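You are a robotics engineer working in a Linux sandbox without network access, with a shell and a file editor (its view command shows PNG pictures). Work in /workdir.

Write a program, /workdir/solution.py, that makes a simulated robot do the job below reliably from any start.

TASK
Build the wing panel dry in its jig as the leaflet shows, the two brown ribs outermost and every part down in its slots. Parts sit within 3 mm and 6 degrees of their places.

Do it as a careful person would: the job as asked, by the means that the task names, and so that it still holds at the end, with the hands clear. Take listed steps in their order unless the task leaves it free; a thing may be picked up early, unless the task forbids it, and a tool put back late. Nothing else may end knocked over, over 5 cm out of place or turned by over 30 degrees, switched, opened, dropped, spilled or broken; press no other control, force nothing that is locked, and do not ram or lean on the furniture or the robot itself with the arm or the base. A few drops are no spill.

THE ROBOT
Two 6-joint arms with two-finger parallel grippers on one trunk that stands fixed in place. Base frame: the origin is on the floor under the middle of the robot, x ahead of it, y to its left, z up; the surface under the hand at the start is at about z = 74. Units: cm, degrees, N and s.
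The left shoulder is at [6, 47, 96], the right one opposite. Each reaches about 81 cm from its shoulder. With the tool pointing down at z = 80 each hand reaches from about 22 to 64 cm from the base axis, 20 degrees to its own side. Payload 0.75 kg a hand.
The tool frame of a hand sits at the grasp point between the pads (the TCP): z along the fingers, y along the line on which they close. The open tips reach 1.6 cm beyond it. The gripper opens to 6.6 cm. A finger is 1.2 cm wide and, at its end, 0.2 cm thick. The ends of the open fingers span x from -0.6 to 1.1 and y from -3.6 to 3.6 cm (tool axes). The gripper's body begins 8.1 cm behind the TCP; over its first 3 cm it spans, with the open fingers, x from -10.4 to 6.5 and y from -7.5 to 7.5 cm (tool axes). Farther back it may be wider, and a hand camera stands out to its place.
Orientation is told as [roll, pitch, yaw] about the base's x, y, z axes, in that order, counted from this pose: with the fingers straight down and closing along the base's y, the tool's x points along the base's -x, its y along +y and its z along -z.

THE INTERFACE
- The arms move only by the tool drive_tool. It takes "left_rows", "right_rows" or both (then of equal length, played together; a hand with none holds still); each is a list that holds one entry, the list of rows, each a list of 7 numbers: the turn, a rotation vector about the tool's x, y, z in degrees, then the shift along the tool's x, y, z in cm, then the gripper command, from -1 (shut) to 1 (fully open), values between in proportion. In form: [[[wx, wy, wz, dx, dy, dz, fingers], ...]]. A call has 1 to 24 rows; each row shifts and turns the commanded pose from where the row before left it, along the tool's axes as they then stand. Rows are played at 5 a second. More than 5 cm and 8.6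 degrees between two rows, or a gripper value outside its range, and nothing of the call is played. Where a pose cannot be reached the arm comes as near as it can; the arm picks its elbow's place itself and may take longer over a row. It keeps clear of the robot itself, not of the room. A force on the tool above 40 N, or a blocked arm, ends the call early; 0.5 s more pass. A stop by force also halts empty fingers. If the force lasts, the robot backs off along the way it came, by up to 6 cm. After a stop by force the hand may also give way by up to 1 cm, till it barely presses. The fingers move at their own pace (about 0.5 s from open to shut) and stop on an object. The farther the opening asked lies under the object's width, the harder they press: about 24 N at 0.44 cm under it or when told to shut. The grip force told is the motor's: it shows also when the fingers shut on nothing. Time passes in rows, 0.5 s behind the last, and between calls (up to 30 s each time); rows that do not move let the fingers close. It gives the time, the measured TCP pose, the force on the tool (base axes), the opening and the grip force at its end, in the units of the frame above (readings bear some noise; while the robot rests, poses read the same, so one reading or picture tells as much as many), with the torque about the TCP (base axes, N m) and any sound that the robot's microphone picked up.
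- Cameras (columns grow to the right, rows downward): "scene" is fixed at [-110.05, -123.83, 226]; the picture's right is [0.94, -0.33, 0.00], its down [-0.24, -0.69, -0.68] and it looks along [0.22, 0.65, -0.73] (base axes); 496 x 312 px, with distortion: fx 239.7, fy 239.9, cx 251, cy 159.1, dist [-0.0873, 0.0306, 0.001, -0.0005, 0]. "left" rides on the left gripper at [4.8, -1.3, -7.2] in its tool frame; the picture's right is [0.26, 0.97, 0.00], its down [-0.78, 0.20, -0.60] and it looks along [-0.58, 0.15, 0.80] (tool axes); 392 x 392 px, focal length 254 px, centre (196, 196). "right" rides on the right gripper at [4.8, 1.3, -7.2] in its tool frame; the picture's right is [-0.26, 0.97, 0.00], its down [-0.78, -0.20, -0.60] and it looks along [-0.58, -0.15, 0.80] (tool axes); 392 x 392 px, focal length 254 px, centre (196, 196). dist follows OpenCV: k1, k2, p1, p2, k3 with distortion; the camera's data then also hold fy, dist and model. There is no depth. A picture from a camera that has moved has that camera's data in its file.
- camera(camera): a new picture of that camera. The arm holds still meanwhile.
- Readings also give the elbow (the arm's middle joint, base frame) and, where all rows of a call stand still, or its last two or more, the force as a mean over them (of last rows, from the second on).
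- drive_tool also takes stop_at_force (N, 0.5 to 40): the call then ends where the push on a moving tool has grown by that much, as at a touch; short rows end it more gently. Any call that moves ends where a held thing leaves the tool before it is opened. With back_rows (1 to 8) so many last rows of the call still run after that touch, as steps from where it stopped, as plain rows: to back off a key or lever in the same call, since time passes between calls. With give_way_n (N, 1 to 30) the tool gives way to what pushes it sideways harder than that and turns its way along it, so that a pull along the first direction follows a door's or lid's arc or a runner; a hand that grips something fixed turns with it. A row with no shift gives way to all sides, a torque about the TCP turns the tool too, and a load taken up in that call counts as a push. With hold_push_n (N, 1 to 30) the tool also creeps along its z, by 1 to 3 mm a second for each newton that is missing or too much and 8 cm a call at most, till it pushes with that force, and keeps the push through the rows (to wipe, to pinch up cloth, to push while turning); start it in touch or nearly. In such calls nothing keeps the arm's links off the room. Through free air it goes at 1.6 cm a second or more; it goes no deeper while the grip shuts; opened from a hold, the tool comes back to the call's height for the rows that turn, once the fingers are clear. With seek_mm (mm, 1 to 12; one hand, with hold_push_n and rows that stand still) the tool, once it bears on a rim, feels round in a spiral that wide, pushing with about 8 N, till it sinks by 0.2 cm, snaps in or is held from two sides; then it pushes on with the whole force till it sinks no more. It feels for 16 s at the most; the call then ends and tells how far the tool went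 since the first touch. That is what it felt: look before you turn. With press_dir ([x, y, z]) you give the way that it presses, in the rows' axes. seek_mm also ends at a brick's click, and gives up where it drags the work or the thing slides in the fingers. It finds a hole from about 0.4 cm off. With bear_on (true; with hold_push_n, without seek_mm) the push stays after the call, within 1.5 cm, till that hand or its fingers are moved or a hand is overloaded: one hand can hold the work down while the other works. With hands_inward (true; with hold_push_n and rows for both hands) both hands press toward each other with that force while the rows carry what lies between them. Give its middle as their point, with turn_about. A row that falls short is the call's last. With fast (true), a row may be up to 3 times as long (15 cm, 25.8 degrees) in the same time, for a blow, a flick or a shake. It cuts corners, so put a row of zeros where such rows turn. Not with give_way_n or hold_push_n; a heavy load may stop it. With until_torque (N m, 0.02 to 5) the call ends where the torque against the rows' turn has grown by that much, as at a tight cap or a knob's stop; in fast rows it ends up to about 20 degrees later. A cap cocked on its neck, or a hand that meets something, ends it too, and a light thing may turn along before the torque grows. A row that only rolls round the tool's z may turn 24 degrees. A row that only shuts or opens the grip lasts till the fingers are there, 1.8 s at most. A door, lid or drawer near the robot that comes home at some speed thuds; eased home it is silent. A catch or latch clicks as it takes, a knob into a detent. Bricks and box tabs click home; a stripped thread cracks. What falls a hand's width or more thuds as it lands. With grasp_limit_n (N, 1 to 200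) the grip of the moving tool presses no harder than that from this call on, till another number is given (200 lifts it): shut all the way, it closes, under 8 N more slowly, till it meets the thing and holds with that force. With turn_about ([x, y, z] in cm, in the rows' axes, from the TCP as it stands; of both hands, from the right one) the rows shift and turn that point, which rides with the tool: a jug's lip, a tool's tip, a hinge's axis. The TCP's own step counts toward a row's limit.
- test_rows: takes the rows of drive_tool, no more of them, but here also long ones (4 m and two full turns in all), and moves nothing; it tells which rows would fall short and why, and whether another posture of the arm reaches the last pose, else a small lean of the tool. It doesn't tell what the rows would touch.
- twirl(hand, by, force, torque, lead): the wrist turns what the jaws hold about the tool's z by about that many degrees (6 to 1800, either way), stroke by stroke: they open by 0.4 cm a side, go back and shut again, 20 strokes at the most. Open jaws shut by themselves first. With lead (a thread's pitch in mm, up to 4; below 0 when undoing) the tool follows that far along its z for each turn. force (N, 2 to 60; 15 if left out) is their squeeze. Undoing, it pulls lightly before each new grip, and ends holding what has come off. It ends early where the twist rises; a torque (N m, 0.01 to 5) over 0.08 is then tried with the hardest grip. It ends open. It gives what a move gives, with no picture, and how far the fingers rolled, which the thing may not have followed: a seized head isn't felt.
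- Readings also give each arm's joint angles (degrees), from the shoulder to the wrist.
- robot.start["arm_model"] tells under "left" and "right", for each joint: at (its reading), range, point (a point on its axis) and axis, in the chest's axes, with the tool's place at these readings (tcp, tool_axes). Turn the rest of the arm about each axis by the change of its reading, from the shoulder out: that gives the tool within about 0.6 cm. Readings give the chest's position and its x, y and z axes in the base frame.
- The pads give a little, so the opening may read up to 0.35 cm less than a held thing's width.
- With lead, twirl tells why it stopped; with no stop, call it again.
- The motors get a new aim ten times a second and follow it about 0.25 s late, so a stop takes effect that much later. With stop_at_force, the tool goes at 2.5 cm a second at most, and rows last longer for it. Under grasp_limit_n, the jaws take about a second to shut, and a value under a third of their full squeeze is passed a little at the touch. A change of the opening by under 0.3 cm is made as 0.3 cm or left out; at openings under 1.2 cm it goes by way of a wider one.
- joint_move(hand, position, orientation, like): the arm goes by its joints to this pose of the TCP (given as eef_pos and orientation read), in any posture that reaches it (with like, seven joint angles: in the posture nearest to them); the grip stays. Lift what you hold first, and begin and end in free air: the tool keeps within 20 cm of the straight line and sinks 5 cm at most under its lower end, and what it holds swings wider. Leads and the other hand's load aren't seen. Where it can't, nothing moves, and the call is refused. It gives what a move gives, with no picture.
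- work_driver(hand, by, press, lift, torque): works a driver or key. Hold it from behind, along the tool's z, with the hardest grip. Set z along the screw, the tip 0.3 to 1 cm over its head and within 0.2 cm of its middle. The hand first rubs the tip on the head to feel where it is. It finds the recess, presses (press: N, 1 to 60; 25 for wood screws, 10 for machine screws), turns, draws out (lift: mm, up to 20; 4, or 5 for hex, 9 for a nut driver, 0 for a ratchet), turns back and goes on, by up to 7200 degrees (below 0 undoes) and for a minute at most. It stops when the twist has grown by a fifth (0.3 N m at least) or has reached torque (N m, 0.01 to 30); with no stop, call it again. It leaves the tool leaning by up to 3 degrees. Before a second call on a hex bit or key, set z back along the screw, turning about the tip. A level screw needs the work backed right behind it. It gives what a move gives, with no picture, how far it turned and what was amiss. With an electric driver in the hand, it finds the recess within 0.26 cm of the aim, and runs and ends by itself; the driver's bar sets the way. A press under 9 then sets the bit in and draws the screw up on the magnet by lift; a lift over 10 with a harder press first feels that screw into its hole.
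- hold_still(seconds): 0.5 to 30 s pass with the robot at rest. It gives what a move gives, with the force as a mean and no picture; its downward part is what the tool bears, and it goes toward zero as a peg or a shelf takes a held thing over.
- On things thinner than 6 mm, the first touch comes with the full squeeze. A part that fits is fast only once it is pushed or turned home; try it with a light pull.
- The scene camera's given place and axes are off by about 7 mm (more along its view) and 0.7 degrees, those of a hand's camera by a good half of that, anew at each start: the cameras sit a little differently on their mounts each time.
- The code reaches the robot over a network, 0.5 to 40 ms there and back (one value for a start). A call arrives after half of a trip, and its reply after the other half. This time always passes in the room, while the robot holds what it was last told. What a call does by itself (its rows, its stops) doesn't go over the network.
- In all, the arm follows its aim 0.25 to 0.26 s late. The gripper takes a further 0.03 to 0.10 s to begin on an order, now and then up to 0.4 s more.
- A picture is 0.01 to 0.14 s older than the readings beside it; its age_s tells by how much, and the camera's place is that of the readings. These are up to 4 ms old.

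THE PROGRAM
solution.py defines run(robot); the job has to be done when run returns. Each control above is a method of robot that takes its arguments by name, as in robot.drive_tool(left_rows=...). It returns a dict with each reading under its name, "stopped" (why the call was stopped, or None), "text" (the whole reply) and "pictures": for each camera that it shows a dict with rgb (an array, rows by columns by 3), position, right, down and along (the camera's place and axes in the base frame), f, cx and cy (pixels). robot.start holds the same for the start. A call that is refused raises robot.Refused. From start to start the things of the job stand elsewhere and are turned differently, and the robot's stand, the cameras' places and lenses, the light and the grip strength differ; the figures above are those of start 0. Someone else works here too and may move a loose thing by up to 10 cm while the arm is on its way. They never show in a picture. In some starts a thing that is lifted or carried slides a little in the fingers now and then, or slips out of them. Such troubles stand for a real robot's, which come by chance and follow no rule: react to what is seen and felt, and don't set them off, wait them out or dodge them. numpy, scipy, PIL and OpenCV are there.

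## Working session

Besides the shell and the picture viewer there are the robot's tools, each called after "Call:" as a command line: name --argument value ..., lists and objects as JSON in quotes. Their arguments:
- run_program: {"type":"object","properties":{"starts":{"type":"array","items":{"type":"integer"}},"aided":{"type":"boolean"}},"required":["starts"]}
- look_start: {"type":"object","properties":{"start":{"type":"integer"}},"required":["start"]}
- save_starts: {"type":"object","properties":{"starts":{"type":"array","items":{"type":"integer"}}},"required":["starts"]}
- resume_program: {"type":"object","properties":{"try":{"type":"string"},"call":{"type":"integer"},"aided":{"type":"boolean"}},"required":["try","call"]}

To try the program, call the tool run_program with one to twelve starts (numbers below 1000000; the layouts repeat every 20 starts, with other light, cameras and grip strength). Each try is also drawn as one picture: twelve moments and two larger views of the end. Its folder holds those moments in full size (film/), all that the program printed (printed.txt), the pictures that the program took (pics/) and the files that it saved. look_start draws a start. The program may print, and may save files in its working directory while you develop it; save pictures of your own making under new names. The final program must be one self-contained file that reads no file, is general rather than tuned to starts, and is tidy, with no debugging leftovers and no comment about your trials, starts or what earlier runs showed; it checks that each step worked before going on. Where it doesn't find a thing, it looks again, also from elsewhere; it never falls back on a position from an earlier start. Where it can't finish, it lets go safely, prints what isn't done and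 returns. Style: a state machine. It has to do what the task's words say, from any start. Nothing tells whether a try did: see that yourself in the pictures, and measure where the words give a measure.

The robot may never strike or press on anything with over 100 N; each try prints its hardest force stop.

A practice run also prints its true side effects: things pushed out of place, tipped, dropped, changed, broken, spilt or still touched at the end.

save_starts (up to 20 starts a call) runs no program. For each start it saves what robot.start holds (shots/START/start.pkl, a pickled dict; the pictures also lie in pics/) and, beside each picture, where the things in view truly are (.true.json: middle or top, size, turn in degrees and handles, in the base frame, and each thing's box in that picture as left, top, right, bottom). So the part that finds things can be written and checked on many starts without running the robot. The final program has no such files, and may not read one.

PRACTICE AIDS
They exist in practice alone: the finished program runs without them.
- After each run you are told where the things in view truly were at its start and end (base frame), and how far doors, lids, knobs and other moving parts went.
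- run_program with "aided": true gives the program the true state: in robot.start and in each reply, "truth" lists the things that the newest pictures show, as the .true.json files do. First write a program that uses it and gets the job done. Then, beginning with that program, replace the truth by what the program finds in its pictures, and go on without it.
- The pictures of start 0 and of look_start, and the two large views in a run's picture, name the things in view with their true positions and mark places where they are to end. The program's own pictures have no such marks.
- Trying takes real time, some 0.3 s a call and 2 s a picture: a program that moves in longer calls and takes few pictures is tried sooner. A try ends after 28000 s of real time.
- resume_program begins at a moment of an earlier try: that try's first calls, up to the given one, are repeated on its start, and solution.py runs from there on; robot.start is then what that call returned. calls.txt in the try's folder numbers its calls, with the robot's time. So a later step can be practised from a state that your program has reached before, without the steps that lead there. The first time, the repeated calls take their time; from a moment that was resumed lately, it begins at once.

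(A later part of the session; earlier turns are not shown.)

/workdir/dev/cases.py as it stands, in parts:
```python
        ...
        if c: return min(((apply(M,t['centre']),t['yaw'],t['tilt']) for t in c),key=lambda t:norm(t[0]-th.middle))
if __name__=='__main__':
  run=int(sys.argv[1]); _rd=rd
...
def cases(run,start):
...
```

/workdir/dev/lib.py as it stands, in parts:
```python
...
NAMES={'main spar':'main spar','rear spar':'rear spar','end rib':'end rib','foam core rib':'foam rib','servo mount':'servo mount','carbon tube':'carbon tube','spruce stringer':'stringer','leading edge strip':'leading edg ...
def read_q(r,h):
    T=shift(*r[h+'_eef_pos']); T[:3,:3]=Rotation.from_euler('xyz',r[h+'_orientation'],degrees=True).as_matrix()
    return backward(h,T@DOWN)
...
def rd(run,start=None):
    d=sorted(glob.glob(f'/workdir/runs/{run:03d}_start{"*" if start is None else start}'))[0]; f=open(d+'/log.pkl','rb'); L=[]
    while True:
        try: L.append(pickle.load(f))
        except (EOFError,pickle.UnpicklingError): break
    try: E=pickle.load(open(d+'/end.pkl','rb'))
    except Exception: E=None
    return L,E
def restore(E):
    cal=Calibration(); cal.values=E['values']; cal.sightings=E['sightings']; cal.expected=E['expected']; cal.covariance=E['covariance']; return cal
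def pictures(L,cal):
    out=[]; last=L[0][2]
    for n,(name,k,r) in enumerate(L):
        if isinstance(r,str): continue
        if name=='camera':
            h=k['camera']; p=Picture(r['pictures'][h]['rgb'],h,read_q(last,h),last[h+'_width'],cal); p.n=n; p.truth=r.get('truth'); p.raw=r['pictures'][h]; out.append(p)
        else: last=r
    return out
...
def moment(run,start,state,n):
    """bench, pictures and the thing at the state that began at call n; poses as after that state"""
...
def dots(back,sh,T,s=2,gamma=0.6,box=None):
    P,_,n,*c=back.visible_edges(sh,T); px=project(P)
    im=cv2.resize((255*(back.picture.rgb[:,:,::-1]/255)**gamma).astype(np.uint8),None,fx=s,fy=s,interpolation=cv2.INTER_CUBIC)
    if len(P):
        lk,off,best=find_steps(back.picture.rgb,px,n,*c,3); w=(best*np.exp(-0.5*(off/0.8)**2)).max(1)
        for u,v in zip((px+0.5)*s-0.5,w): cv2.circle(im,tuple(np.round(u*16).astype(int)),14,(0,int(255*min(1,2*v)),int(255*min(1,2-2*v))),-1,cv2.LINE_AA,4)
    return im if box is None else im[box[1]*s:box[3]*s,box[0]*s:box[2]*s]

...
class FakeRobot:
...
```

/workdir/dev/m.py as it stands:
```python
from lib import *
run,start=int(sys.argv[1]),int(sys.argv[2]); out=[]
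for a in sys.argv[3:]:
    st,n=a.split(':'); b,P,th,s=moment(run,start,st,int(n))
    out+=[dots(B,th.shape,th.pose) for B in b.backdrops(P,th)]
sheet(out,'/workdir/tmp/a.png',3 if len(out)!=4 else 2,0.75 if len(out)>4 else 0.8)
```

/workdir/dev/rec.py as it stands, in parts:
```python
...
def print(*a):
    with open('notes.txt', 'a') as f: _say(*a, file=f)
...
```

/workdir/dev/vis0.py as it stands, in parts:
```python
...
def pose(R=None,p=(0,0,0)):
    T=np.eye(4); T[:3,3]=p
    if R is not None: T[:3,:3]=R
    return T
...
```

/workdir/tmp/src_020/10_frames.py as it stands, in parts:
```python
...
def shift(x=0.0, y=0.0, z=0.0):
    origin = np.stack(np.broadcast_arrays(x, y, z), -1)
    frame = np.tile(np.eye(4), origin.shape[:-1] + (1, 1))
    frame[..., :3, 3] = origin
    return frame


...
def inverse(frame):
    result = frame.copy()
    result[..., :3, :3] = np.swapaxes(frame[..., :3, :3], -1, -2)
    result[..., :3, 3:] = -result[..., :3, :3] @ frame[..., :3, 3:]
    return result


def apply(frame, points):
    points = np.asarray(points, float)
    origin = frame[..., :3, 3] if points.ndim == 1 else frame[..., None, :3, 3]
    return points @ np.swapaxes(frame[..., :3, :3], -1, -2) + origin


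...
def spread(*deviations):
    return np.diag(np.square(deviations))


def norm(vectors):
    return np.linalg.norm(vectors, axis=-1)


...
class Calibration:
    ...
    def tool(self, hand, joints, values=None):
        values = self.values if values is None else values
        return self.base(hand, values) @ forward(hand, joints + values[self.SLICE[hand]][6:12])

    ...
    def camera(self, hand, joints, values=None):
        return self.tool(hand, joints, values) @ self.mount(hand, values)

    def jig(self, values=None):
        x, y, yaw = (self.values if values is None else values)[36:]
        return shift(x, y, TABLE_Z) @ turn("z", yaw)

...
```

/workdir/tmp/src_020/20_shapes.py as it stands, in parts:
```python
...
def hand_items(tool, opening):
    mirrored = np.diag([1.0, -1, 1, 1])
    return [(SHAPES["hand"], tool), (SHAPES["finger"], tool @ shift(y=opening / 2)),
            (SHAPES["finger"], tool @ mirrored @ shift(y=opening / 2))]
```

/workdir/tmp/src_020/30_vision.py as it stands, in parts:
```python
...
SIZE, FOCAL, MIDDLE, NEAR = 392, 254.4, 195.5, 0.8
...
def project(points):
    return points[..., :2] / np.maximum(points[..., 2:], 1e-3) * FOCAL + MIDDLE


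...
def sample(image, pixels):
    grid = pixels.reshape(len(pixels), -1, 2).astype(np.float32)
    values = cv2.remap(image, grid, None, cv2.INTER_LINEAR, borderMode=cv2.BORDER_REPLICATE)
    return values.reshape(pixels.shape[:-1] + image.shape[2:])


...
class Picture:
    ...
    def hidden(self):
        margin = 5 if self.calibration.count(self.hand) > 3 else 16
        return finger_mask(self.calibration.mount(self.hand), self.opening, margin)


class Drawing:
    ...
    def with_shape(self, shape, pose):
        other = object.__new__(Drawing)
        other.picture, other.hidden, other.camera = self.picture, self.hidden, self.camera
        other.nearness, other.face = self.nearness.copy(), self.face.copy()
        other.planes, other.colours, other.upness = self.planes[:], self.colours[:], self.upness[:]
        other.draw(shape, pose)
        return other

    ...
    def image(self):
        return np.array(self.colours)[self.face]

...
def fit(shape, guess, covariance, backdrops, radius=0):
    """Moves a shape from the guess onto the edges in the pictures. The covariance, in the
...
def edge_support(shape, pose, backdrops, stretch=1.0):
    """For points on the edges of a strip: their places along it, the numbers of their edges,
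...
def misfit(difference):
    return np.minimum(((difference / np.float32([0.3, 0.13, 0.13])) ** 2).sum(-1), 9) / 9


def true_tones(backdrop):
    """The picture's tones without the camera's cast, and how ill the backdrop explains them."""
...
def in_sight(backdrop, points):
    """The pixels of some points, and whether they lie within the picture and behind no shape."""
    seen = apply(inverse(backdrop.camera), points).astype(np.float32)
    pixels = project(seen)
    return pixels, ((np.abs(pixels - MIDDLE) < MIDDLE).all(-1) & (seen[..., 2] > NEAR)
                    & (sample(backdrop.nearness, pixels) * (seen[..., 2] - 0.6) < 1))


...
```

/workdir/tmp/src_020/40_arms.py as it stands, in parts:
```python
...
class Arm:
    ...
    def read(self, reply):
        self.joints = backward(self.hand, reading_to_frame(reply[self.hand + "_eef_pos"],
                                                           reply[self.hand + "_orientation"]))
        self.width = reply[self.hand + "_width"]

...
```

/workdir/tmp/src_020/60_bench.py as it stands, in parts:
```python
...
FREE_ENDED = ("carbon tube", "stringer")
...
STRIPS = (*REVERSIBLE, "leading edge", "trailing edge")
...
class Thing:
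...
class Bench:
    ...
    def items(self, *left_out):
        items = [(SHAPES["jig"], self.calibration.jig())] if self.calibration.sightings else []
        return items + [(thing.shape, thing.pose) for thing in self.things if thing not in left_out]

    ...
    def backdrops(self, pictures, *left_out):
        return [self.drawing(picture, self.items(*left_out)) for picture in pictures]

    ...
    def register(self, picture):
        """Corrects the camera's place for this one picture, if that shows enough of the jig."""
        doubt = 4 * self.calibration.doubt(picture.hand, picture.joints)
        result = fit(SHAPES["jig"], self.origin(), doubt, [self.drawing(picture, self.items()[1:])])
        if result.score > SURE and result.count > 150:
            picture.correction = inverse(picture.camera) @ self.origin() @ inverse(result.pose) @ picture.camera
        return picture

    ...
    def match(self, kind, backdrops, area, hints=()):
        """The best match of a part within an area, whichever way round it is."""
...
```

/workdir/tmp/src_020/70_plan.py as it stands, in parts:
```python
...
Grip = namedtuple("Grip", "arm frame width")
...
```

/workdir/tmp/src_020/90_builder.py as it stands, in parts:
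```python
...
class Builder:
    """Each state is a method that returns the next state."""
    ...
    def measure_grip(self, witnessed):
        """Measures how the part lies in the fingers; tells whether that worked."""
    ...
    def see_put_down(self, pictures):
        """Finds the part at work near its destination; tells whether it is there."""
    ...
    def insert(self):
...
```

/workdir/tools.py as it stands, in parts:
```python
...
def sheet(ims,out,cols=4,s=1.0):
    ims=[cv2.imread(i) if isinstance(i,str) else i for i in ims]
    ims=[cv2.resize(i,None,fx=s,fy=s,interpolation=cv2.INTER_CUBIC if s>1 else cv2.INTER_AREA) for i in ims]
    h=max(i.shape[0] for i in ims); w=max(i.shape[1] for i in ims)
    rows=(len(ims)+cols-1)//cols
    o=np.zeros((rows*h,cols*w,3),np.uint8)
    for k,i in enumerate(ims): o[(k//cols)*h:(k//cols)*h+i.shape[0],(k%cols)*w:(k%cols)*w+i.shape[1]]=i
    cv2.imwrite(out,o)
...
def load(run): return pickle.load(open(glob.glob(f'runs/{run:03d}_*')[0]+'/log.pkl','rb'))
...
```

```bash
cd /workdir && head -20 runs/020_start100/notes.txt | cut -c1-170; echo; grep -v "^     " runs/020_start110/notes.txt | grep -E "^\[|TROUBLE" | awk '{printf "%s%s%s ", $1,$2,($2=="approach"? "("$3" "$4" "$5")":"")}' | fold -w 200
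```

```text
[2] find_jig
[4] calibrate
   TROUBLE 1 the jig was not seen often enough
[46] find_jig
[48] calibrate
   TROUBLE 2 the jig was not seen often enough
[91] find_jig
[93] calibrate
[128] survey
   missing {}
[149] examine
   examined main spar [39.89  0.73 75.99] up [ 0. -0.  1.] heading 172
[155] approach main spar left cost 1.4 lean 12 at [-0.   -8.7   1.38] [39.89  0.73 75.99] up [ 0. -0.  1.] heading 172
   located main spar 0.73 299 [ 0.02  0.03 -0.01 -0.09 -0.05  0.04] max [0.04 0.03 0.04]
[157] pick
     160 z 77.95 miss [ 0.02 -0.01 -0.14] [-0.01 -0.09  0.04]
     161 z 75.92 miss [-0.01 -0.05 -0.  ] [-0.02  0.09  0.28]
     164 z 79.61 miss [-0.01  0.01 -0.06] [0.01 0.07 0.04]
   width 0.38 grasp [-0.08  0.    0.03  0.   -0.04 -0.  ]
[164] carry

[2]find_jig [4]calibrate [40]survey [64]examine [68]approach(main spar left) [70]pick [77]carry [78]aim [81]insert [103]release [106]inspect [110]examine [115]approach(rear spar left) [117]pick [124]c
arry [125]aim [129]insert [136]release [139]inspect [143]approach(end rib left) [147]pick [154]carry [155]aim [159]insert [165]release [168]inspect [172]approach(end rib left) [177]pick [184]carry [18
6]aim [187]insert [190]release [193]inspect [196]approach(end rib right) [201]pick [208]carry [209]aim [213]insert [221]release [224]inspect [228]approach(foam rib left) [232]pick [239]carry [240]aim 
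[244]insert [250]release [253]inspect [257]approach(foam rib left) [262]pick [269]carry [270]aim [273]insert [278]release [281]inspect [285]approach(foam rib left) [288]pick [296]carry [297]aim [300]i
nsert [306]release [309]inspect [313]approach(foam rib left) [317]pick [325]carry [326]aim [327]insert [330]release [333]inspect [336]approach(foam rib right) [341]pick [350]carry [351]aim [355]insert
 [360]release [363]inspect [367]approach(foam rib left) [371]pick [378]carry [379]aim [380]insert [383]release [386]inspect [389]approach(foam rib right) [394]pick [402]carry [405]aim [408]insert [414
]release [417]inspect [421]approach(servo mount left) TROUBLE1 [425]survey [431]approach(servo mount left) [433]pick [440]carry [442]aim [446]insert [452]release [455]inspect [459]approach(servo mount
 left) [464]pick [471]carry [472]aim [473]insert [477]release [480]inspect [483]approach(servo mount right) [488]pick [495]carry [498]aim [502]insert [510]release [513]inspect [517]examine [525]approa
ch(carbon tube right) [528]pick [536]carry [537]aim [540]insert [549]release [552]inspect [556]examine [562]approach(stringer right cost) [565]pick [572]carry [573]aim [576]insert [585]release [588]in
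spect [592]examine [597]approach(leading edge right) [599]pick [609]carry [610]aim [613]carry [615]aim [616]insert [620]release [623]inspect [626]approach(leading edge right) [628]pick [636]carry [637
]aim [638]insert [641]release [644]inspect [647]approach(leading edge right) [649]pick [656]carry [657]aim [660]carry [662]aim [663]insert [666]release [669]inspect [672]approach(leading edge right) [
674]pick [681]carry [682]aim [683]insert [687]release [690]inspect [693]approach(leading edge right) [695]pick [702]carry [703]aim [706]carry [708]aim [709]insert [712]release [715]inspect [718]approa
ch(leading edge right) [720]pick [727]carry [728]aim [731]carry [733]aim [734]insert [737]release [740]inspect [743]approach(leading edge right) [745]pick [752]carry [753]aim [757]carry [760]aim [761]
insert [767]release [770]inspect [773]approach(leading edge right) [775]pick [782]carry [783]aim [784]insert [792]release [795]inspect [798]approach(leading edge right) [800]pick [807]carry [808]aim [
811]carry [813]aim [814]insert [818]release [821]inspect [824]approach(leading edge right) [826]pick [834]carry [835]aim [838]carry [840]aim [841]insert [844]release [847]inspect [850]approach(leading
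 edge right) [852]pick [859]carry [860]aim [861]insert [864]release [867]inspect [870]approach(leading edge right) [872]pick [880]carry [881]aim [884]carry [886]aim [887]insert [890]release [893]inspe
ct [896]approach(leading edge right) [898]pick [905]carry [906]aim [909]carry [911]aim [912]insert [916]release [919]inspect [922]approach(leading edge right) [924]pick [931]carry [932]aim [935]carry 
[937]aim [938]insert [941]release [944]inspect [947]approach(leading edge right) [949]pick [957]carry [958]aim [961]carry [963]aim [964]insert [967]release [970]inspect [973]approach(leading edge righ
t) [975]pick [983]carry [984]aim [988]insert [993]release [996]inspect [1000]examine [1006]approach(trailing edge right) [1009]pick [1016]carry [1018]aim [1021]insert [1029]release [1032]inspect [1036
]scrutinise [1044]check [1058]scrutinise [1064]check [1076]scrutinise [1082]check [1096]finish 
```

```bash
cd /workdir && python3 dev/m.py 20 103 aim:645 aim:679 aim:715
```

```text
(no output)
```

View /workdir/tmp/a.png

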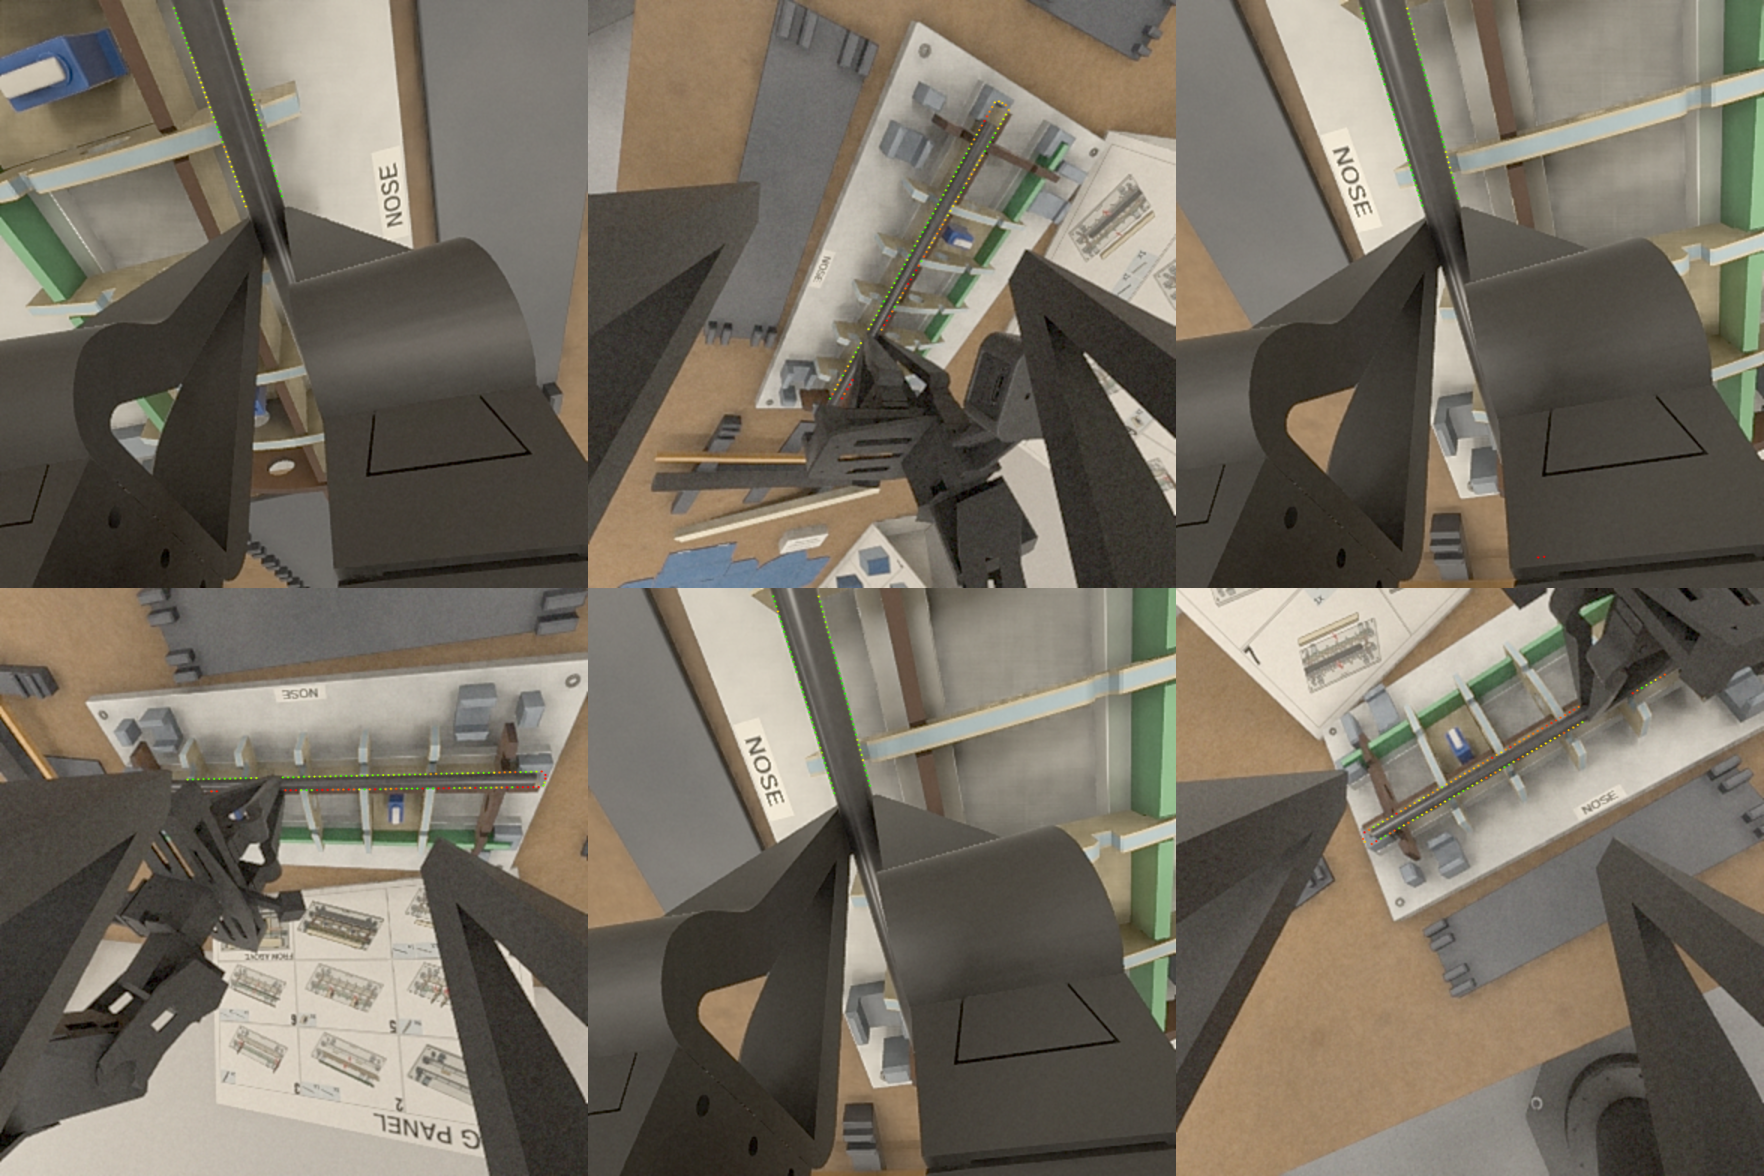

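```bash
cd /workdir && cat > tmp/t1.py <<'EOF'
exec(open('/workdir/dev/lib.py').read())
out=[]
for n in (645,679,715,755):
    b,P,th,s=moment(20,103,'aim',n)
    b.register(P[1])
    B=b.backdrops(P,th)[1]
    ends=project(apply(inverse(B.camera)@th.pose,[[0,16.3,.5],[0,-16.3,.5]]))
    for e in ends:
        x,y=np.round(e).astype(int)
        if 0<x<392 and 0<y<392 and not B.hidden[y,x]:
            x=np.clip(x,25,367); y=np.clip(y,25,367)
            im=dots(B,th.shape,th.pose,s=8,box=(x-25,y-25,x+25,y+25))
            md=cv2.resize((255*(B.with_shape(th.shape,th.pose).image()[y-25:y+25,x-25:x+25,::-1]/255)**0.6).astype(np.uint8),None,fx=8,fy=8,interpolation=cv2.INTER_NEAREST)
            out.append(np.vstack([im,md]))
sheet(out,'/workdir/tmp/a.png',len(out),0.6)
EOF
python3 tmp/t1.py
```

```text
(no output)
```

View /workdir/tmp/a.png

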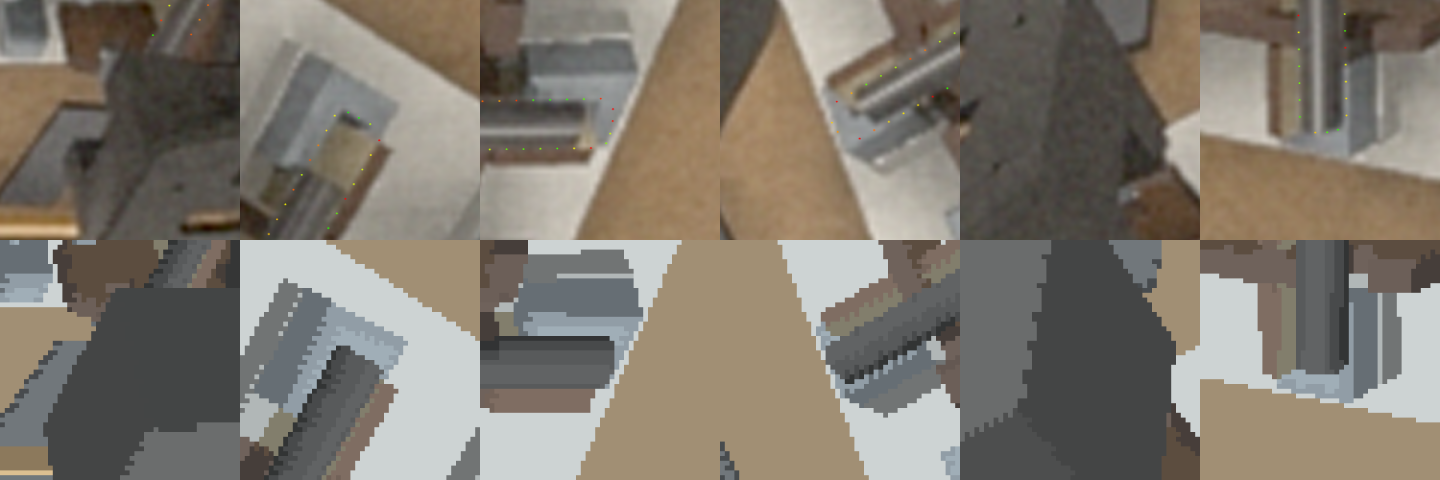

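```bash
cd /workdir && ls runs | tr '\n' ' '; echo; du -sh runs; df -h /workdir | tail -1; cat dev/par; cat > tmp/t2.py <<'EOF'
exec(open('/workdir/dev/lib.py').read())
L,E=rd(19,60)
for n,(name,k,r) in enumerate(L):
    if name=='camera' and n>500:
        for t in r['truth'][:20]: print(t)
        break
EOF
python3 tmp/t2.py | cut -c1-250
```

```text
002_start1 003_start0 004_start2 005_start2 006_start2 006_start5 007_start2 007_start5 008_start2 009_start1 010_start0 010_start10 010_start2 010_start3 010_start4 010_start5 010_start6 010_start7 010_start8 010_start9 011_start11 011_start12 011_start13 011_start14 011_start15 011_start16 011_start17 011_start18 011_start19 012_start2 013_start2 014_start2 015_start0 015_start1 015_start2 015_start3 015_start4 015_start5 015_start6 015_start7 016_start20 016_start24 016_start26 016_start28 016_start32 016_start37 017_start32 018_start40 018_start41 018_start43 018_start44 018_start46 018_start48 018_start50 018_start52 018_start53 018_start55 018_start57 018_start59 019_start60 019_start61 019_start62 019_start63 019_start64 019_start65 019_start66 019_start67 019_start69 019_start71 020_start100 020_start101 020_start102 020_start103 020_start104 020_start105 020_start106 020_start107 020_start108 020_start109 020_start110 020_start111 
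6.2G	runs
/dev/vda        252G  8.5G   73G  11% /
#!/bin/sh
# dev/par script [starts...]: two processes
s=$1; shift; cd /workdir
[ $# -eq 0 ] && set -- 0 1 2 3 4 5 6 7 8 9 10 11 12 13 14 15 16 17 18 19
a=""; b=""; i=0; for k in "$@"; do if [ $((i%2)) -eq 0 ]; then a="$a $k"; else b="$b $k"; fi; i=$((i+1)); done
export OMP_NUM_THREADS=1 OPENBLAS_NUM_THREADS=1
python3 -u $s $a > tmp/o1 2>&1 & python3 -u $s $b > tmp/o2 2>&1; wait; cat tmp/o1 tmp/o2 | sed 's/array//g; s/np.float64//g; s/np.int64//g'
{'name': 'main spar', 'centre': [52.2, 1.5, 77.6], 'size': [35.0, 0.5, 2.9], 'yaw': -90.0, 'tilt': 0, 'foot_top_z': [76.2, 79.1]}
{'name': 'rear spar', 'centre': [59.7, 1.6, 77.1], 'size': [35.0, 0.5, 1.8], 'yaw': -90.0, 'tilt': 0, 'foot_top_z': [76.2, 78.0]}
{'name': 'end rib', 'centre': [55.2, 16.5, 77.7], 'size': [0.6, 13.3, 3.0], 'yaw': -90.0, 'tilt': 0, 'foot_top_z': [76.2, 79.2]}
{'name': 'foam core rib', 'centre': [55.2, -3.5, 77.7], 'size': [0.6, 13.3, 3.0], 'yaw': -90.0, 'tilt': 0, 'foot_top_z': [76.2, 79.2]}
{'name': 'foam core rib', 'centre': [55.2, 11.5, 77.7], 'size': [0.6, 13.3, 3.0], 'yaw': -90.0, 'tilt': 0, 'foot_top_z': [76.2, 79.2]}
{'name': 'foam core rib', 'centre': [55.2, -8.5, 77.7], 'size': [0.6, 13.3, 3.0], 'yaw': -90.0, 'tilt': 0, 'foot_top_z': [76.2, 79.2]}
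{'name': 'foam core rib', 'centre': [55.2, 6.5, 77.7], 'size': [0.6, 13.3, 3.0], 'yaw': -90.0, 'tilt': 0, 'foot_top_z': [76.2, 79.2]}
{'name': 'end rib', 'centre': [55.2, -13.5, 77.7], 'size': [0.6, 13.3, 3.0], 'yaw': -90.0, 'tilt': 0, 'foot_top_z': [76.2, 79.2]}
{'name': 'servo mount', 'centre': [43.4, 47.3, 75.5], 'size': [4.2, 6.8, 3.0], 'yaw': -30.0, 'tilt': 0, 'foot_top_z': [74.0, 76.9]}
{'name': 'carbon tube', 'centre': [45.3, -25.9, 75.9], 'size': [32.6, 1.0, 1.0], 'yaw': 6.0, 'tilt': 0, 'foot_top_z': [75.4, 76.4]}
{'name': 'spruce stringer', 'centre': [45.7, -29.9, 75.8], 'size': [32.6, 0.6, 0.8], 'yaw': 6.0, 'tilt': 0, 'foot_top_z': [75.4, 76.2]}
{'name': 'leading edge strip', 'centre': [46.2, -34.6, 76.5], 'size': [30.6, 1.8, 2.3], 'yaw': 6.0, 'tilt': 0, 'foot_top_z': [75.4, 77.7]}
{'name': 'trailing edge strip', 'centre': [63.8, -46.3, 74.6], 'size': [30.6, 3.8, 1.3], 'yaw': 6.0, 'tilt': 0, 'foot_top_z': [74.0, 75.3]}
{'name': 'spar holder', 'centre': [37.4, 1.6, 74.8], 'size': [27.0, 6.4, 1.7], 'yaw': -98.0, 'tilt': 0, 'foot_top_z': [74.0, 75.7]}
{'name': 'wing panel leaflet', 'centre': [83.5, -3.7, 87.3], 'size': [42.0, 19.3, 26.5], 'yaw': -82.0, 'tilt': 0, 'foot_top_z': [74.0, 100.5]}
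{'name': 'rib holder', 'centre': [63.3, 37.3, 74.7], 'size': [23.6, 13.2, 1.5], 'yaw': -96.0, 'tilt': 0, 'foot_top_z': [74.0, 75.5]}
```

```bash
cd /workdir && cat > dev/mk_ends.py <<'EOF'
from lib import *
import os
def jig_y(L):
    ys=[]
    for nm,k,r in L[::-1]:
        if isinstance(r,dict) and r.get('truth'):
            ys=[t['centre'][1] for t in r['truth'] if t['name'] in('main spar','rear spar','foam core rib','end rib') and 77<t['centre'][2]<77.8]
            if len(ys)>3: return (np.mean((np.array(ys)+18.45+2.5)%5)-2.5), ys
    return None,None
for a in sys.argv[1:]:
    run,start=map(int,a.split(':')); L,E=rd(run,start); d=glob.glob(f'/workdir/runs/{run:03d}_start{start}')[0]
    if E is None: continue
    S=pickle.load(open(d+'/snaps.pkl','rb')); cases=[]
    for j,s in enumerate(S[:-1]):
        if s['state'] not in('aim','inspect','scrutinise','hold_out','examine') or s['index'] is None: continue
        kind=s['things'][s['index']][0]
        if kind not in STRIPS: continue
        nx=S[j+1]; cal=restore(E); cal.values=s['values']
        P=[p for p in pictures(L,cal) if s['n']<p.n<=nx['n']]
        if not P: continue
        pics=[]
        for p in P:
            last=[r for nm,k,r in L[:p.n] if nm!='camera' and not isinstance(r,str)][-1]; o='left' if p.hand=='right' else 'right'
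            pics.append((p.rgb.astype(np.uint8),p.hand,p.joints,p.opening,cal.tool(o,read_q(last,o)),last[o+'_width'],p.truth))
        first=[r for nm,k,r in L[:P[0].n] if nm!='camera' and not isinstance(r,str)][-1]
        cases.append(dict(s=s,nx=nx,kind=kind,pics=pics,first={k:v for k,v in first.items() if k not in('pictures',)}))
    pickle.dump(dict(E={k:E[k] for k in('values','sightings','expected','covariance')},cases=cases),open(f'/workdir/tmp/ends/{run}_{start}.pkl','wb'))
    print(a,len(cases),jig_y(L)[0])
EOF
mkdir -p tmp/ends; dev/par dev/mk_ends.py $(ls runs | grep -E "^0(16|18|19|20)" | sed 's/_start/:/; s/^0//') | tr '\n' ';'
```

```text
16:20 23 -0.04999999999999982;16:26 18 -0.03888888888888964;16:32 28 -0.00555555555555598;18:40 22 -0.04999999999999982;18:43 23 -0.00555555555555598;18:46 18 -0.027777777777778123;18:50 18 -0.04999999999999982;18:53 23 -0.05000000000000071;18:57 20 -0.05000000000000071;19:60 36 -0.04999999999999982;19:62 19 0.0055555555555542036;19:64 6 None;19:66 18 -0.05000000000000071;19:69 24 -0.050000000000000266;20:100 31 None;20:102 24 None;20:104 21 None;20:106 24 None;20:108 25 None;20:110 61 None;16:24 32 0.03888888888888742;16:28 30 0.005555555555554648;16:37 23 -0.005555555555556868;18:41 18 -0.05000000000000071;18:44 22 -0.06111111111111134;18:48 18 0.005555555555554648;18:52 20 -0.050000000000000266;18:55 23 -0.050000000000000266;18:59 21 -0.03888888888888964;19:61 6 -0.03888888888888964;19:63 4 None;19:65 25 0.016666666666665275;19:67 19 -0.050000000000000266;19:71 6 None;20:101 10 None;20:103 35 None;20:105 20 None;20:107 18 None;20:109 21 None;20:111 18 None;
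```

```bash
cd /workdir && cat > tmp/new_ends.py <<'EOF'
def face_support(shape, pose, backdrop, along):
    """For places along a strip and beyond its ends: by how many pixels the picture there looks
    more like the strip's own faces than like what lies behind them."""
    toward = apply(inverse(pose), backdrop.camera[:3, 3]) * [1, 0, 1]
    middles = np.array([shape.vertices[face].mean(0) for face in shape.faces]) * [1, 0, 1]
    widths = shape.areas / (2 * shape.high[1]) * (shape.normals @ toward) / norm(toward)
    chosen = widths > 0.15
    points = apply(pose, middles[chosen, None] + along[:, None] * [0, 1, 0])
    pixels, free = in_sight(backdrop, points)
    free &= sample(np.float32(backdrop.hidden), pixels) == 0
    seen, unexplained = (sample(image, pixels) for image in true_tones(backdrop))
    gains = np.zeros(free.shape)
    for k, usable in enumerate(free):
        for end in (-1, 1):
            sure = usable & (np.abs(end * along - shape.high[1] + W) < W)
            if sure.sum() > 10:
                likeness = np.minimum(unexplained[k], CAP) - misfit(seen[k] - np.median(seen[k, sure], 0))
                gains[k] += likeness * usable * (end * along > 0)
    return widths[chosen] @ (gains * (FOCAL / norm(points - backdrop.camera[:3, 3])) ** 2) * (along[1] - along[0])

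W,CAP,FACE=4,0.6,0.3
def find_ends2(shape, match, backdrops, reach=10.0):
    half, slides = shape.high[1], np.arange(-reach, reach, 0.1)
    along, edges, support = edge_support(shape, match.pose, backdrops, 1 + reach / half)
    within = np.abs(along) < half
    usual = (np.bincount(edges, support * within) / (np.bincount(edges, within) + 1))[edges]
    by_sides = (0.6 * (np.abs(along - slides[:, None]) < half) @ (usual * (support - usual / 2))
                - 0.5 * np.abs(slides) - 0.5 * (np.abs(slides) > 0.25))
    along = np.arange(-half - reach, half + reach, 0.1) + 0.05
    by_sides += FACE * (np.abs(along - slides[:, None]) < half) @ sum(face_support(shape, match.pose, b, along) for b in backdrops)

    def worth(k):
        along, _, support = edge_support(shape, match.pose @ shift(y=slides[k]), backdrops)
        return by_sides[k] + (support - 0.3)[np.abs(along) > half - 0.005].sum()

    slide = slides[max(np.argsort(-by_sides)[:25], key=worth)]
    return fit(shape, match.pose @ shift(y=slide), match.covariance + spread(0, 0.2, 0, 0, 0, 0), backdrops)
EOF
cat > dev/t_ends.py <<'EOF'
from lib import *
exec(open('/workdir/tmp/new_ends.py').read())
TRUE={v:k for k,v in NAMES.items()}
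def cases(name):
    D=pickle.load(open(f'/workdir/tmp/ends/{name}.pkl','rb'))
    for c in D['cases']:
        s=c['s']; B=Builder(FakeRobot(c['first'])); cal=B.calibration
        for k,v in D['E'].items(): setattr(cal,k,v)
        cal.values=s['values']; B.bench.things=[Thing(t[0],t[1]) for t in s['things']]; B.thing=B.bench.things[s['index']]
        P=[]
        for rgb,h,q,w,ot,ow,truth in c['pics']:
            p=Picture(rgb,h,q,w,cal); p.intruders=hand_items(ot,ow); p.truth=truth; P.append(p)
        B.target,B.seat=s['target'],s['seat']
        if s['grasp'] is not None: B.held=True; B.grip=Grip(B.arms[s['hand']],s['grasp'],s.get('width'))
        yield c,s,B,P
if __name__=='__main__':
  old=find_ends
  for name in sys.argv[1:]:
    for c,s,B,P in cases(name):
        st=s['state']
        if s['seat'] is None or st in('examine','hold_out') or (st!='aim' and c['kind'] not in FREE_ENDED) or len(P)<2: continue
        got={}
        def both(shape,m,bd):
            got['prior']=m; got['old']=old(shape,m,bd); got['new']=find_ends2(shape,m,bd); return got['new']
        find_ends=both
        if st=='aim':
            B.picture=lambda arm:P[0]; B.witness=lambda:[B.bench.register(P[1])]
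            try: B.measure_grip(True)
            except Interrupted: continue
        else: B.see_put_down([B.bench.register(p) for p in P])
        if not got: continue
        y={k:apply(inverse(B.calibration.jig())@v.pose,B.thing.shape.centre)[1] for k,v in got.items()}
        t=[t for p in P for t in (p.truth or []) if t['name']==TRUE[c['kind']]]; ty=np.nan
        if t:
            jy=round((B.calibration.jig()[1,3]+18.45)/5)*5-18.45; ty=t[-1]['centre'][1]-jy
        print(f"{name} {s['n']} {st[:4]} {c['kind'].replace(' ','_')} true {ty:.2f} prior {y['prior']:.2f} old {y['old']:.2f} new {y['new']:.2f}")
EOF
time dev/par dev/t_ends.py $(ls tmp/ends | sed 's/.pkl//') > tmp/ends.txt; wc -l tmp/ends.txt; grep -v "true" tmp/ends.txt | head
cat > tmp/ends_stat.py <<'EOF'
import numpy as np
R=[l.split() for l in open('/workdir/tmp/ends.txt') if ' true ' in l]
for kind in sorted({r[3] for r in R}):
  for st in ('aim','insp','scru'):
    A=np.array([[float(r[k]) for k in (5,7,9,11)] for r in R if r[3]==kind and r[2]==st and r[5]!='nan'])
    if len(A): e=A[:,1:]-A[:,:1]; print(kind,st,len(A),'median',np.median(abs(e),0).round(2),'n>.2',(abs(e)>.2).sum(0),'max',abs(e).max(0).round(2))
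for r in R:
    t,p,o,n=[float(r[k]) for k in (5,7,9,11)]
    if abs(o-n)>0.15 or abs(n-t)>0.2: print(' '.join(r))
EOF
python3 tmp/ends_stat.py
```

```text
0 tmp/ends.txt
real	3m59.963s
user	7m14.407s
sys	0m6.583s
```

```bash
cd /workdir && cat > tmp/t3.py <<'EOF'
import sys; sys.path.insert(0,'/workdir/dev')
from t_ends import *
for c,s,B,P in cases('20_103'): print(s['state'],c['kind'],len(P),s['seat'] is None)
EOF
python3 tmp/t3.py | head -5; cat tmp/o1 | head
```

```text
examine main spar 2 True
aim main spar 2 False
inspect main spar 2 False
examine rear spar 2 False
aim rear spar 2 False
```

```bash
cd /workdir && sed -i 's/^        find_ends=both/        import lib; lib.find_ends=both/' dev/t_ends.py && time dev/par dev/t_ends.py $(ls tmp/ends | sed 's/.pkl//') > tmp/ends.txt; wc -l tmp/ends.txt; grep -v "true" tmp/ends.txt | head; python3 tmp/ends_stat.py
```

```text
201 tmp/ends.txt
Traceback (most recent call last):
  File "/workdir/dev/t_ends.py", line 28, in <module>
    try: B.measure_grip(True)
         ~~~~~~~~~~~~~~^^^^^^
  File "/workdir/src/90_builder.py", line 211, in measure_grip
    result = self.locate(pictures, [self.thing.pose],
  File "/workdir/src/90_builder.py", line 190, in locate
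carbon_tube aim 16 median [0.03 0.05 0.03] n>.2 [2 1 1] max [0.84 0.86 0.26]
carbon_tube insp 17 median [0.04 0.05 0.04] n>.2 [0 0 0] max [0.19 0.11 0.11]
carbon_tube scru 2 median [0.02 0.02 0.02] n>.2 [0 0 0] max [0.02 0.03 0.03]
leading_edge aim 20 median [0.03 0.05 0.05] n>.2 [0 0 2] max [0.14 0.14 2.51]
main_spar aim 18 median [0.05 0.05 0.06] n>.2 [0 0 0] max [0.11 0.12 0.12]
rear_spar aim 17 median [0.04 0.04 0.04] n>.2 [0 0 0] max [0.15 0.16 0.16]
stringer aim 16 median [0.03 0.04 0.05] n>.2 [1 0 2] max [0.22 0.2  0.43]
stringer insp 16 median [0.03 0.05 0.04] n>.2 [1 0 0] max [1.65 0.15 0.15]
stringer scru 3 median [0.07 0.03 0.03] n>.2 [0 0 0] max [0.14 0.11 0.11]
trailing_edge aim 26 median [0.05 0.05 0.05] n>.2 [0 0 0] max [0.14 0.18 0.18]
16_20 584 aim stringer true -0.25 prior -0.22 old -0.24 new -0.68
16_32 655 aim leading_edge true -0.15 prior -0.01 old -0.01 new 1.44
16_32 686 aim leading_edge true -0.05 prior 0.04 old 0.04 new 2.46
18_40 569 aim stringer true -0.05 prior 0.01 old 0.00 new -0.37
16_24 550 aim carbon_tube true -0.95 prior -0.11 old -0.09 new -0.96
18_59 670 aim carbon_tube true -0.15 prior -0.03 old -0.00 new 0.11
real	3m47.486s
user	5m1.739s
sys	0m3.484s
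```

```bash
cd /workdir && grep -v " true " tmp/ends.txt | tail -12; cat > tmp/t3.py <<'EOF'
import sys; sys.path.insert(0,'/workdir/dev')
from t_ends import *
import lib
out=[]
for name,n in [a.split(':') for a in sys.argv[1:]]:
  for c,s,B,P in cases(name):
    if s['n']!=int(n): continue
    def both(shape,m,bd):
        r=find_ends2(shape,m,bd)
        for b in bd:
            for e in project(apply(inverse(b.camera)@m.pose,[[0,shape.high[1],.5],[0,-shape.high[1],.5]])):
                x,y=np.round(e).astype(int)
                if -20<x<412 and -20<y<412 and not b.hidden[np.clip(y,0,391),np.clip(x,0,391)]:
                    x=np.clip(x,40,352); y=np.clip(y,40,352)
                    im=dots(b,shape,r.pose,s=5,box=(x-40,y-40,x+40,y+40))
                    md=cv2.resize((255*(b.with_shape(shape,m.pose).image()[y-40:y+40,x-40:x+40,::-1]/255)**0.6).astype(np.uint8),None,fx=5,fy=5,interpolation=cv2.INTER_NEAREST)
                    out.append(np.vstack([im,md]))
        return r
    lib.find_ends=both
    if s['state']=='aim': B.picture=lambda arm:P[0]; B.witness=lambda:[B.bench.register(P[1])]; B.measure_grip(True)
    else: B.see_put_down([B.bench.register(p) for p in P])
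sheet(out,'/workdir/tmp/a.png',len(out),min(1,4.4/len(out)))
EOF
python3 tmp/t3.py 16_20:584 16_32:655 16_32:686 18_40:569
```

```text
    got['prior']=m; got['old']=old(shape,m,bd); got['new']=find_ends2(shape,m,bd); return got['new']
                                                           ~~~~~~~~~~^^^^^^^^^^^^
  File "<string>", line 30, in find_ends2
  File "<string>", line 30, in <genexpr>
  File "<string>", line 9, in face_support
  File "/workdir/src/30_vision.py", line 308, in in_sight
    & (sample(backdrop.nearness, pixels) * (seen[..., 2] - 0.6) < 1))
       ~~~~~~^^^^^^^^^^^^^^^^^^^^^^^^^^^
  File "/workdir/src/30_vision.py", line 24, in sample
    grid = pixels.reshape(len(pixels), -1, 2).astype(np.float32)
           ~~~~~~~~~~~~~~^^^^^^^^^^^^^^^^^^^^
ValueError: cannot reshape  of size 0 into shape (0,newaxis,2)
```

View /workdir/tmp/a.png

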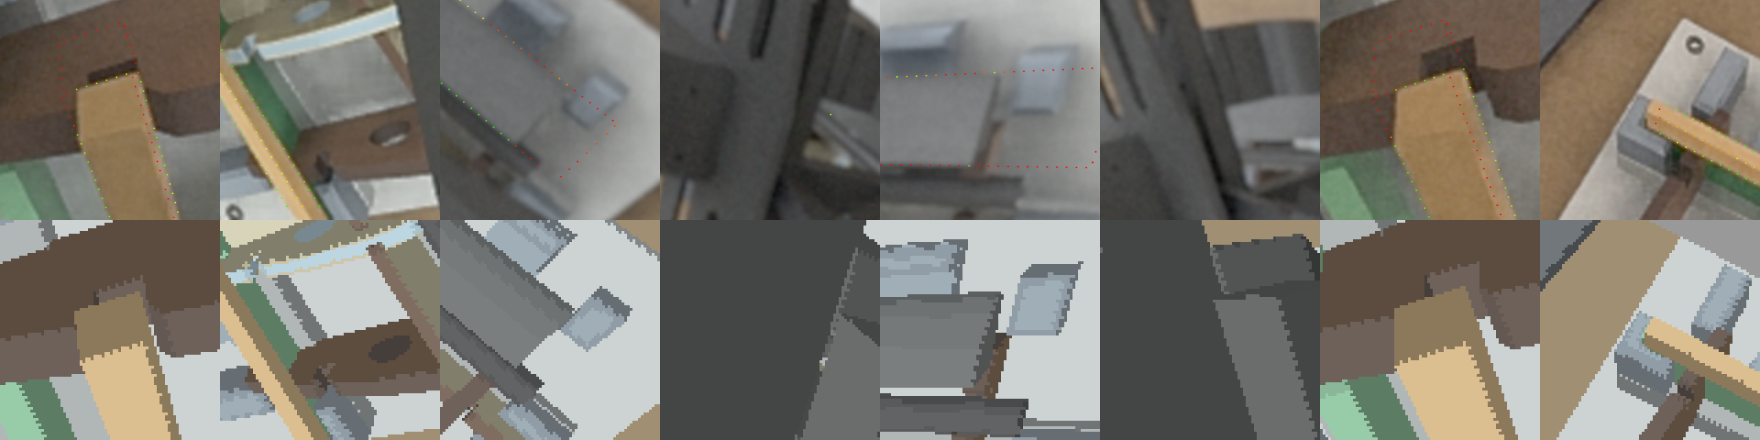

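```bash
cd /workdir && cat > tmp/new_ends.py <<'EOF'
def face_support(shape, pose, backdrop, along, W, CAP):
    toward = apply(inverse(pose), backdrop.camera[:3, 3]) * [1, 0, 1]
    middles = np.array([shape.vertices[face].mean(0) for face in shape.faces]) * [1, 0, 1]
    widths = np.maximum(shape.areas * (shape.normals @ toward), 0)
    points = apply(pose, middles[:, None] + along[:, None] * [0, 1, 0])
    pixels, free = in_sight(backdrop, points)
    free &= sample(np.float32(backdrop.hidden), pixels) == 0
    seen, unexplained = (sample(image, pixels) for image in true_tones(backdrop))
    out=[]
    for w in W:
      for cap in CAP:
        gains = np.zeros(free.shape)
        for k in np.flatnonzero(widths):
            usable=free[k]
            for end in (-1, 1):
                sure = usable & (np.abs(end * along - shape.high[1] + w) < w)
                if sure.sum() > 10:
                    likeness = np.minimum(unexplained[k], cap) - misfit(seen[k] - np.median(seen[k, sure], 0))
                    gains[k] += likeness * usable * (end * along > 0)
        out.append(widths @ (gains * np.minimum(FOCAL / norm(points - backdrop.camera[:3, 3]),15)) / widths.sum() * 0.1)
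    return np.array(out)
LAST={}
def find_ends2(shape, match, backdrops, reach=10.0):
    half, slides = shape.high[1], np.arange(-3, 3, 0.1)
    along, edges, support = edge_support(shape, match.pose, backdrops, 1 + reach / half)
    within = np.abs(along) < half
    usual = (np.bincount(edges, support * within) / (np.bincount(edges, within) + 1))[edges]
    by_sides = 0.6 * (np.abs(along - slides[:, None]) < half) @ (usual * (support - usual / 2))
    along = np.arange(-half - reach, half + reach, 0.1) + 0.05
    faces = (np.abs(along - slides[:, None]) < half) @ sum(face_support(shape, match.pose, b, along,(2.5,4,8),(0.15,0.3,0.6)) for b in backdrops).T
    def worth(k):
        along, _, support = edge_support(shape, match.pose @ shift(y=slides[k]), backdrops)
        return (support - 0.3)[np.abs(along) > half - 0.005].sum()
    LAST.update(slides=slides,sides=by_sides,faces=faces,ends=np.array([worth(k) for k in range(len(slides))]),sign=match.pose[1,1])
    return match
EOF
python3 - <<'EOF'
s=open('/workdir/dev/t_ends.py').read()
s=s.replace("        print(f\"{name}","        pickle.dump(dict(LAST,name=name,n=s['n'],st=st,kind=c['kind'],true=ty,**y),open(f\"/workdir/tmp/ends2/{name}_{s['n']}.pkl\",'wb'))\n        print(f\"{name}")
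s=s.replace("        got={}\n","        got={}\n        if c['kind'] not in FREE_ENDED and (s['n']%3 or name[:2]=='20') and name!='16_32': continue\n")
open('/workdir/dev/t_ends.py','w').write(s)
EOF
mkdir -p tmp/ends2; time dev/par dev/t_ends.py $(ls tmp/ends | sed 's/.pkl//') > tmp/ends.txt; wc -l tmp/ends.txt; grep -v "true" tmp/ends.txt | head
```

```text
229 tmp/ends.txt
real	5m30.711s
user	10m34.111s
sys	0m5.785s
```

```bash
cd /workdir && cat > tmp/ends_tune.py <<'EOF'
import numpy as np,pickle,glob
C=[pickle.load(open(f,'rb')) for f in sorted(glob.glob('/workdir/tmp/ends2/*.pkl'))]
C.sort(key=lambda c:(c['name'],c['n']))
# unaided: a measurement while seated, or the next one, stands in for the truth
for i,c in enumerate(C):
    if np.isnan(c['true']):
        same=[d for d in C[i:i+3] if d['name']==c['name'] and d['kind']==c['kind']]
        nxt=[]
        for d in same[1 if c['st']=='aim' else 0:]:
            if d['st']=='aim': break
            nxt.append(d)
        if nxt: c['true']=nxt[-1]['old']+(c['old'] if c['st']=='aim' else 0); c['weak']=1
C=[c for c in C if not np.isnan(c['true'])]
def err(c,k,F,E=1):
    s=c['slides']; v=c['sides']+E*c['ends']+F*c['faces'][:,k]-0.5*abs(s)-0.5*(abs(s)>0.25)
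    return c['prior']+s[v.argmax()]*np.sign(c['sign'])-c['true']
print(len(C))
for F in (0,0.5,1,2,4):
    print(F,[ (int((e>0.25).sum()),int((e>0.5).sum())) for k in range(9) for e in [np.abs([err(c,k,F) for c in C])]])
import sys
k,F=int(sys.argv[1]),float(sys.argv[2])
for c in C:
    e=err(c,k,F); e0=err(c,k,0)
    if max(abs(e),abs(e0),abs(c['old']-c['true']))>0.22: print(c['name'],c['n'],c['st'],c['kind'],'weak' if 'weak' in c else '', 'true %.2f prior %.2f old %.2f'%(c['true'],c['prior'],c['old']),'err0 %.2f err %.2f'%(e0,e))
EOF
python3 tmp/ends_tune.py 3 1
```

```text
227
0 [(8, 5), (8, 5), (8, 5), (8, 5), (8, 5), (8, 5), (8, 5), (8, 5), (8, 5)]
0.5 [(4, 3), (4, 3), (4, 3), (4, 3), (5, 3), (4, 3), (4, 3), (4, 3), (4, 3)]
1 [(4, 3), (4, 3), (5, 3), (3, 2), (4, 3), (5, 3), (2, 1), (2, 1), (3, 1)]
2 [(2, 1), (2, 1), (5, 3), (1, 0), (2, 1), (5, 3), (2, 0), (2, 1), (5, 3)]
4 [(3, 1), (4, 3), (5, 3), (1, 0), (4, 3), (5, 3), (2, 1), (3, 2), (5, 3)]
16_24 550 aim carbon tube  true -0.95 prior -0.11 old -0.09 err0 0.84 err 0.04
16_24 580 aim carbon tube  true -0.05 prior 0.11 old 0.12 err0 0.26 err 0.16
18_43 636 aim carbon tube  true -0.05 prior 0.02 old 0.09 err0 0.27 err 0.17
18_59 670 aim carbon tube  true -0.15 prior -0.03 old 0.17 err0 0.22 err 0.22
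20_103 645 aim carbon tube weak true 0.03 prior 0.11 old 1.29 err0 1.28 err -0.02
20_103 656 inspect carbon tube weak true -1.26 prior -0.09 old -1.25 err0 0.27 err -0.03
20_103 679 aim carbon tube weak true 0.14 prior 0.05 old 0.58 err0 0.61 err 0.51
20_103 715 aim carbon tube weak true -0.10 prior -0.13 old 0.63 err0 0.76 err 0.16
20_106 670 aim carbon tube weak true -1.69 prior -0.12 old -0.86 err0 0.87 err 0.87
20_106 708 aim carbon tube weak true 0.04 prior -0.10 old -0.07 err0 -0.24 err -0.24
20_108 812 inspect carbon tube weak true 0.16 prior -0.04 old -0.08 err0 -0.09 err -0.39
```

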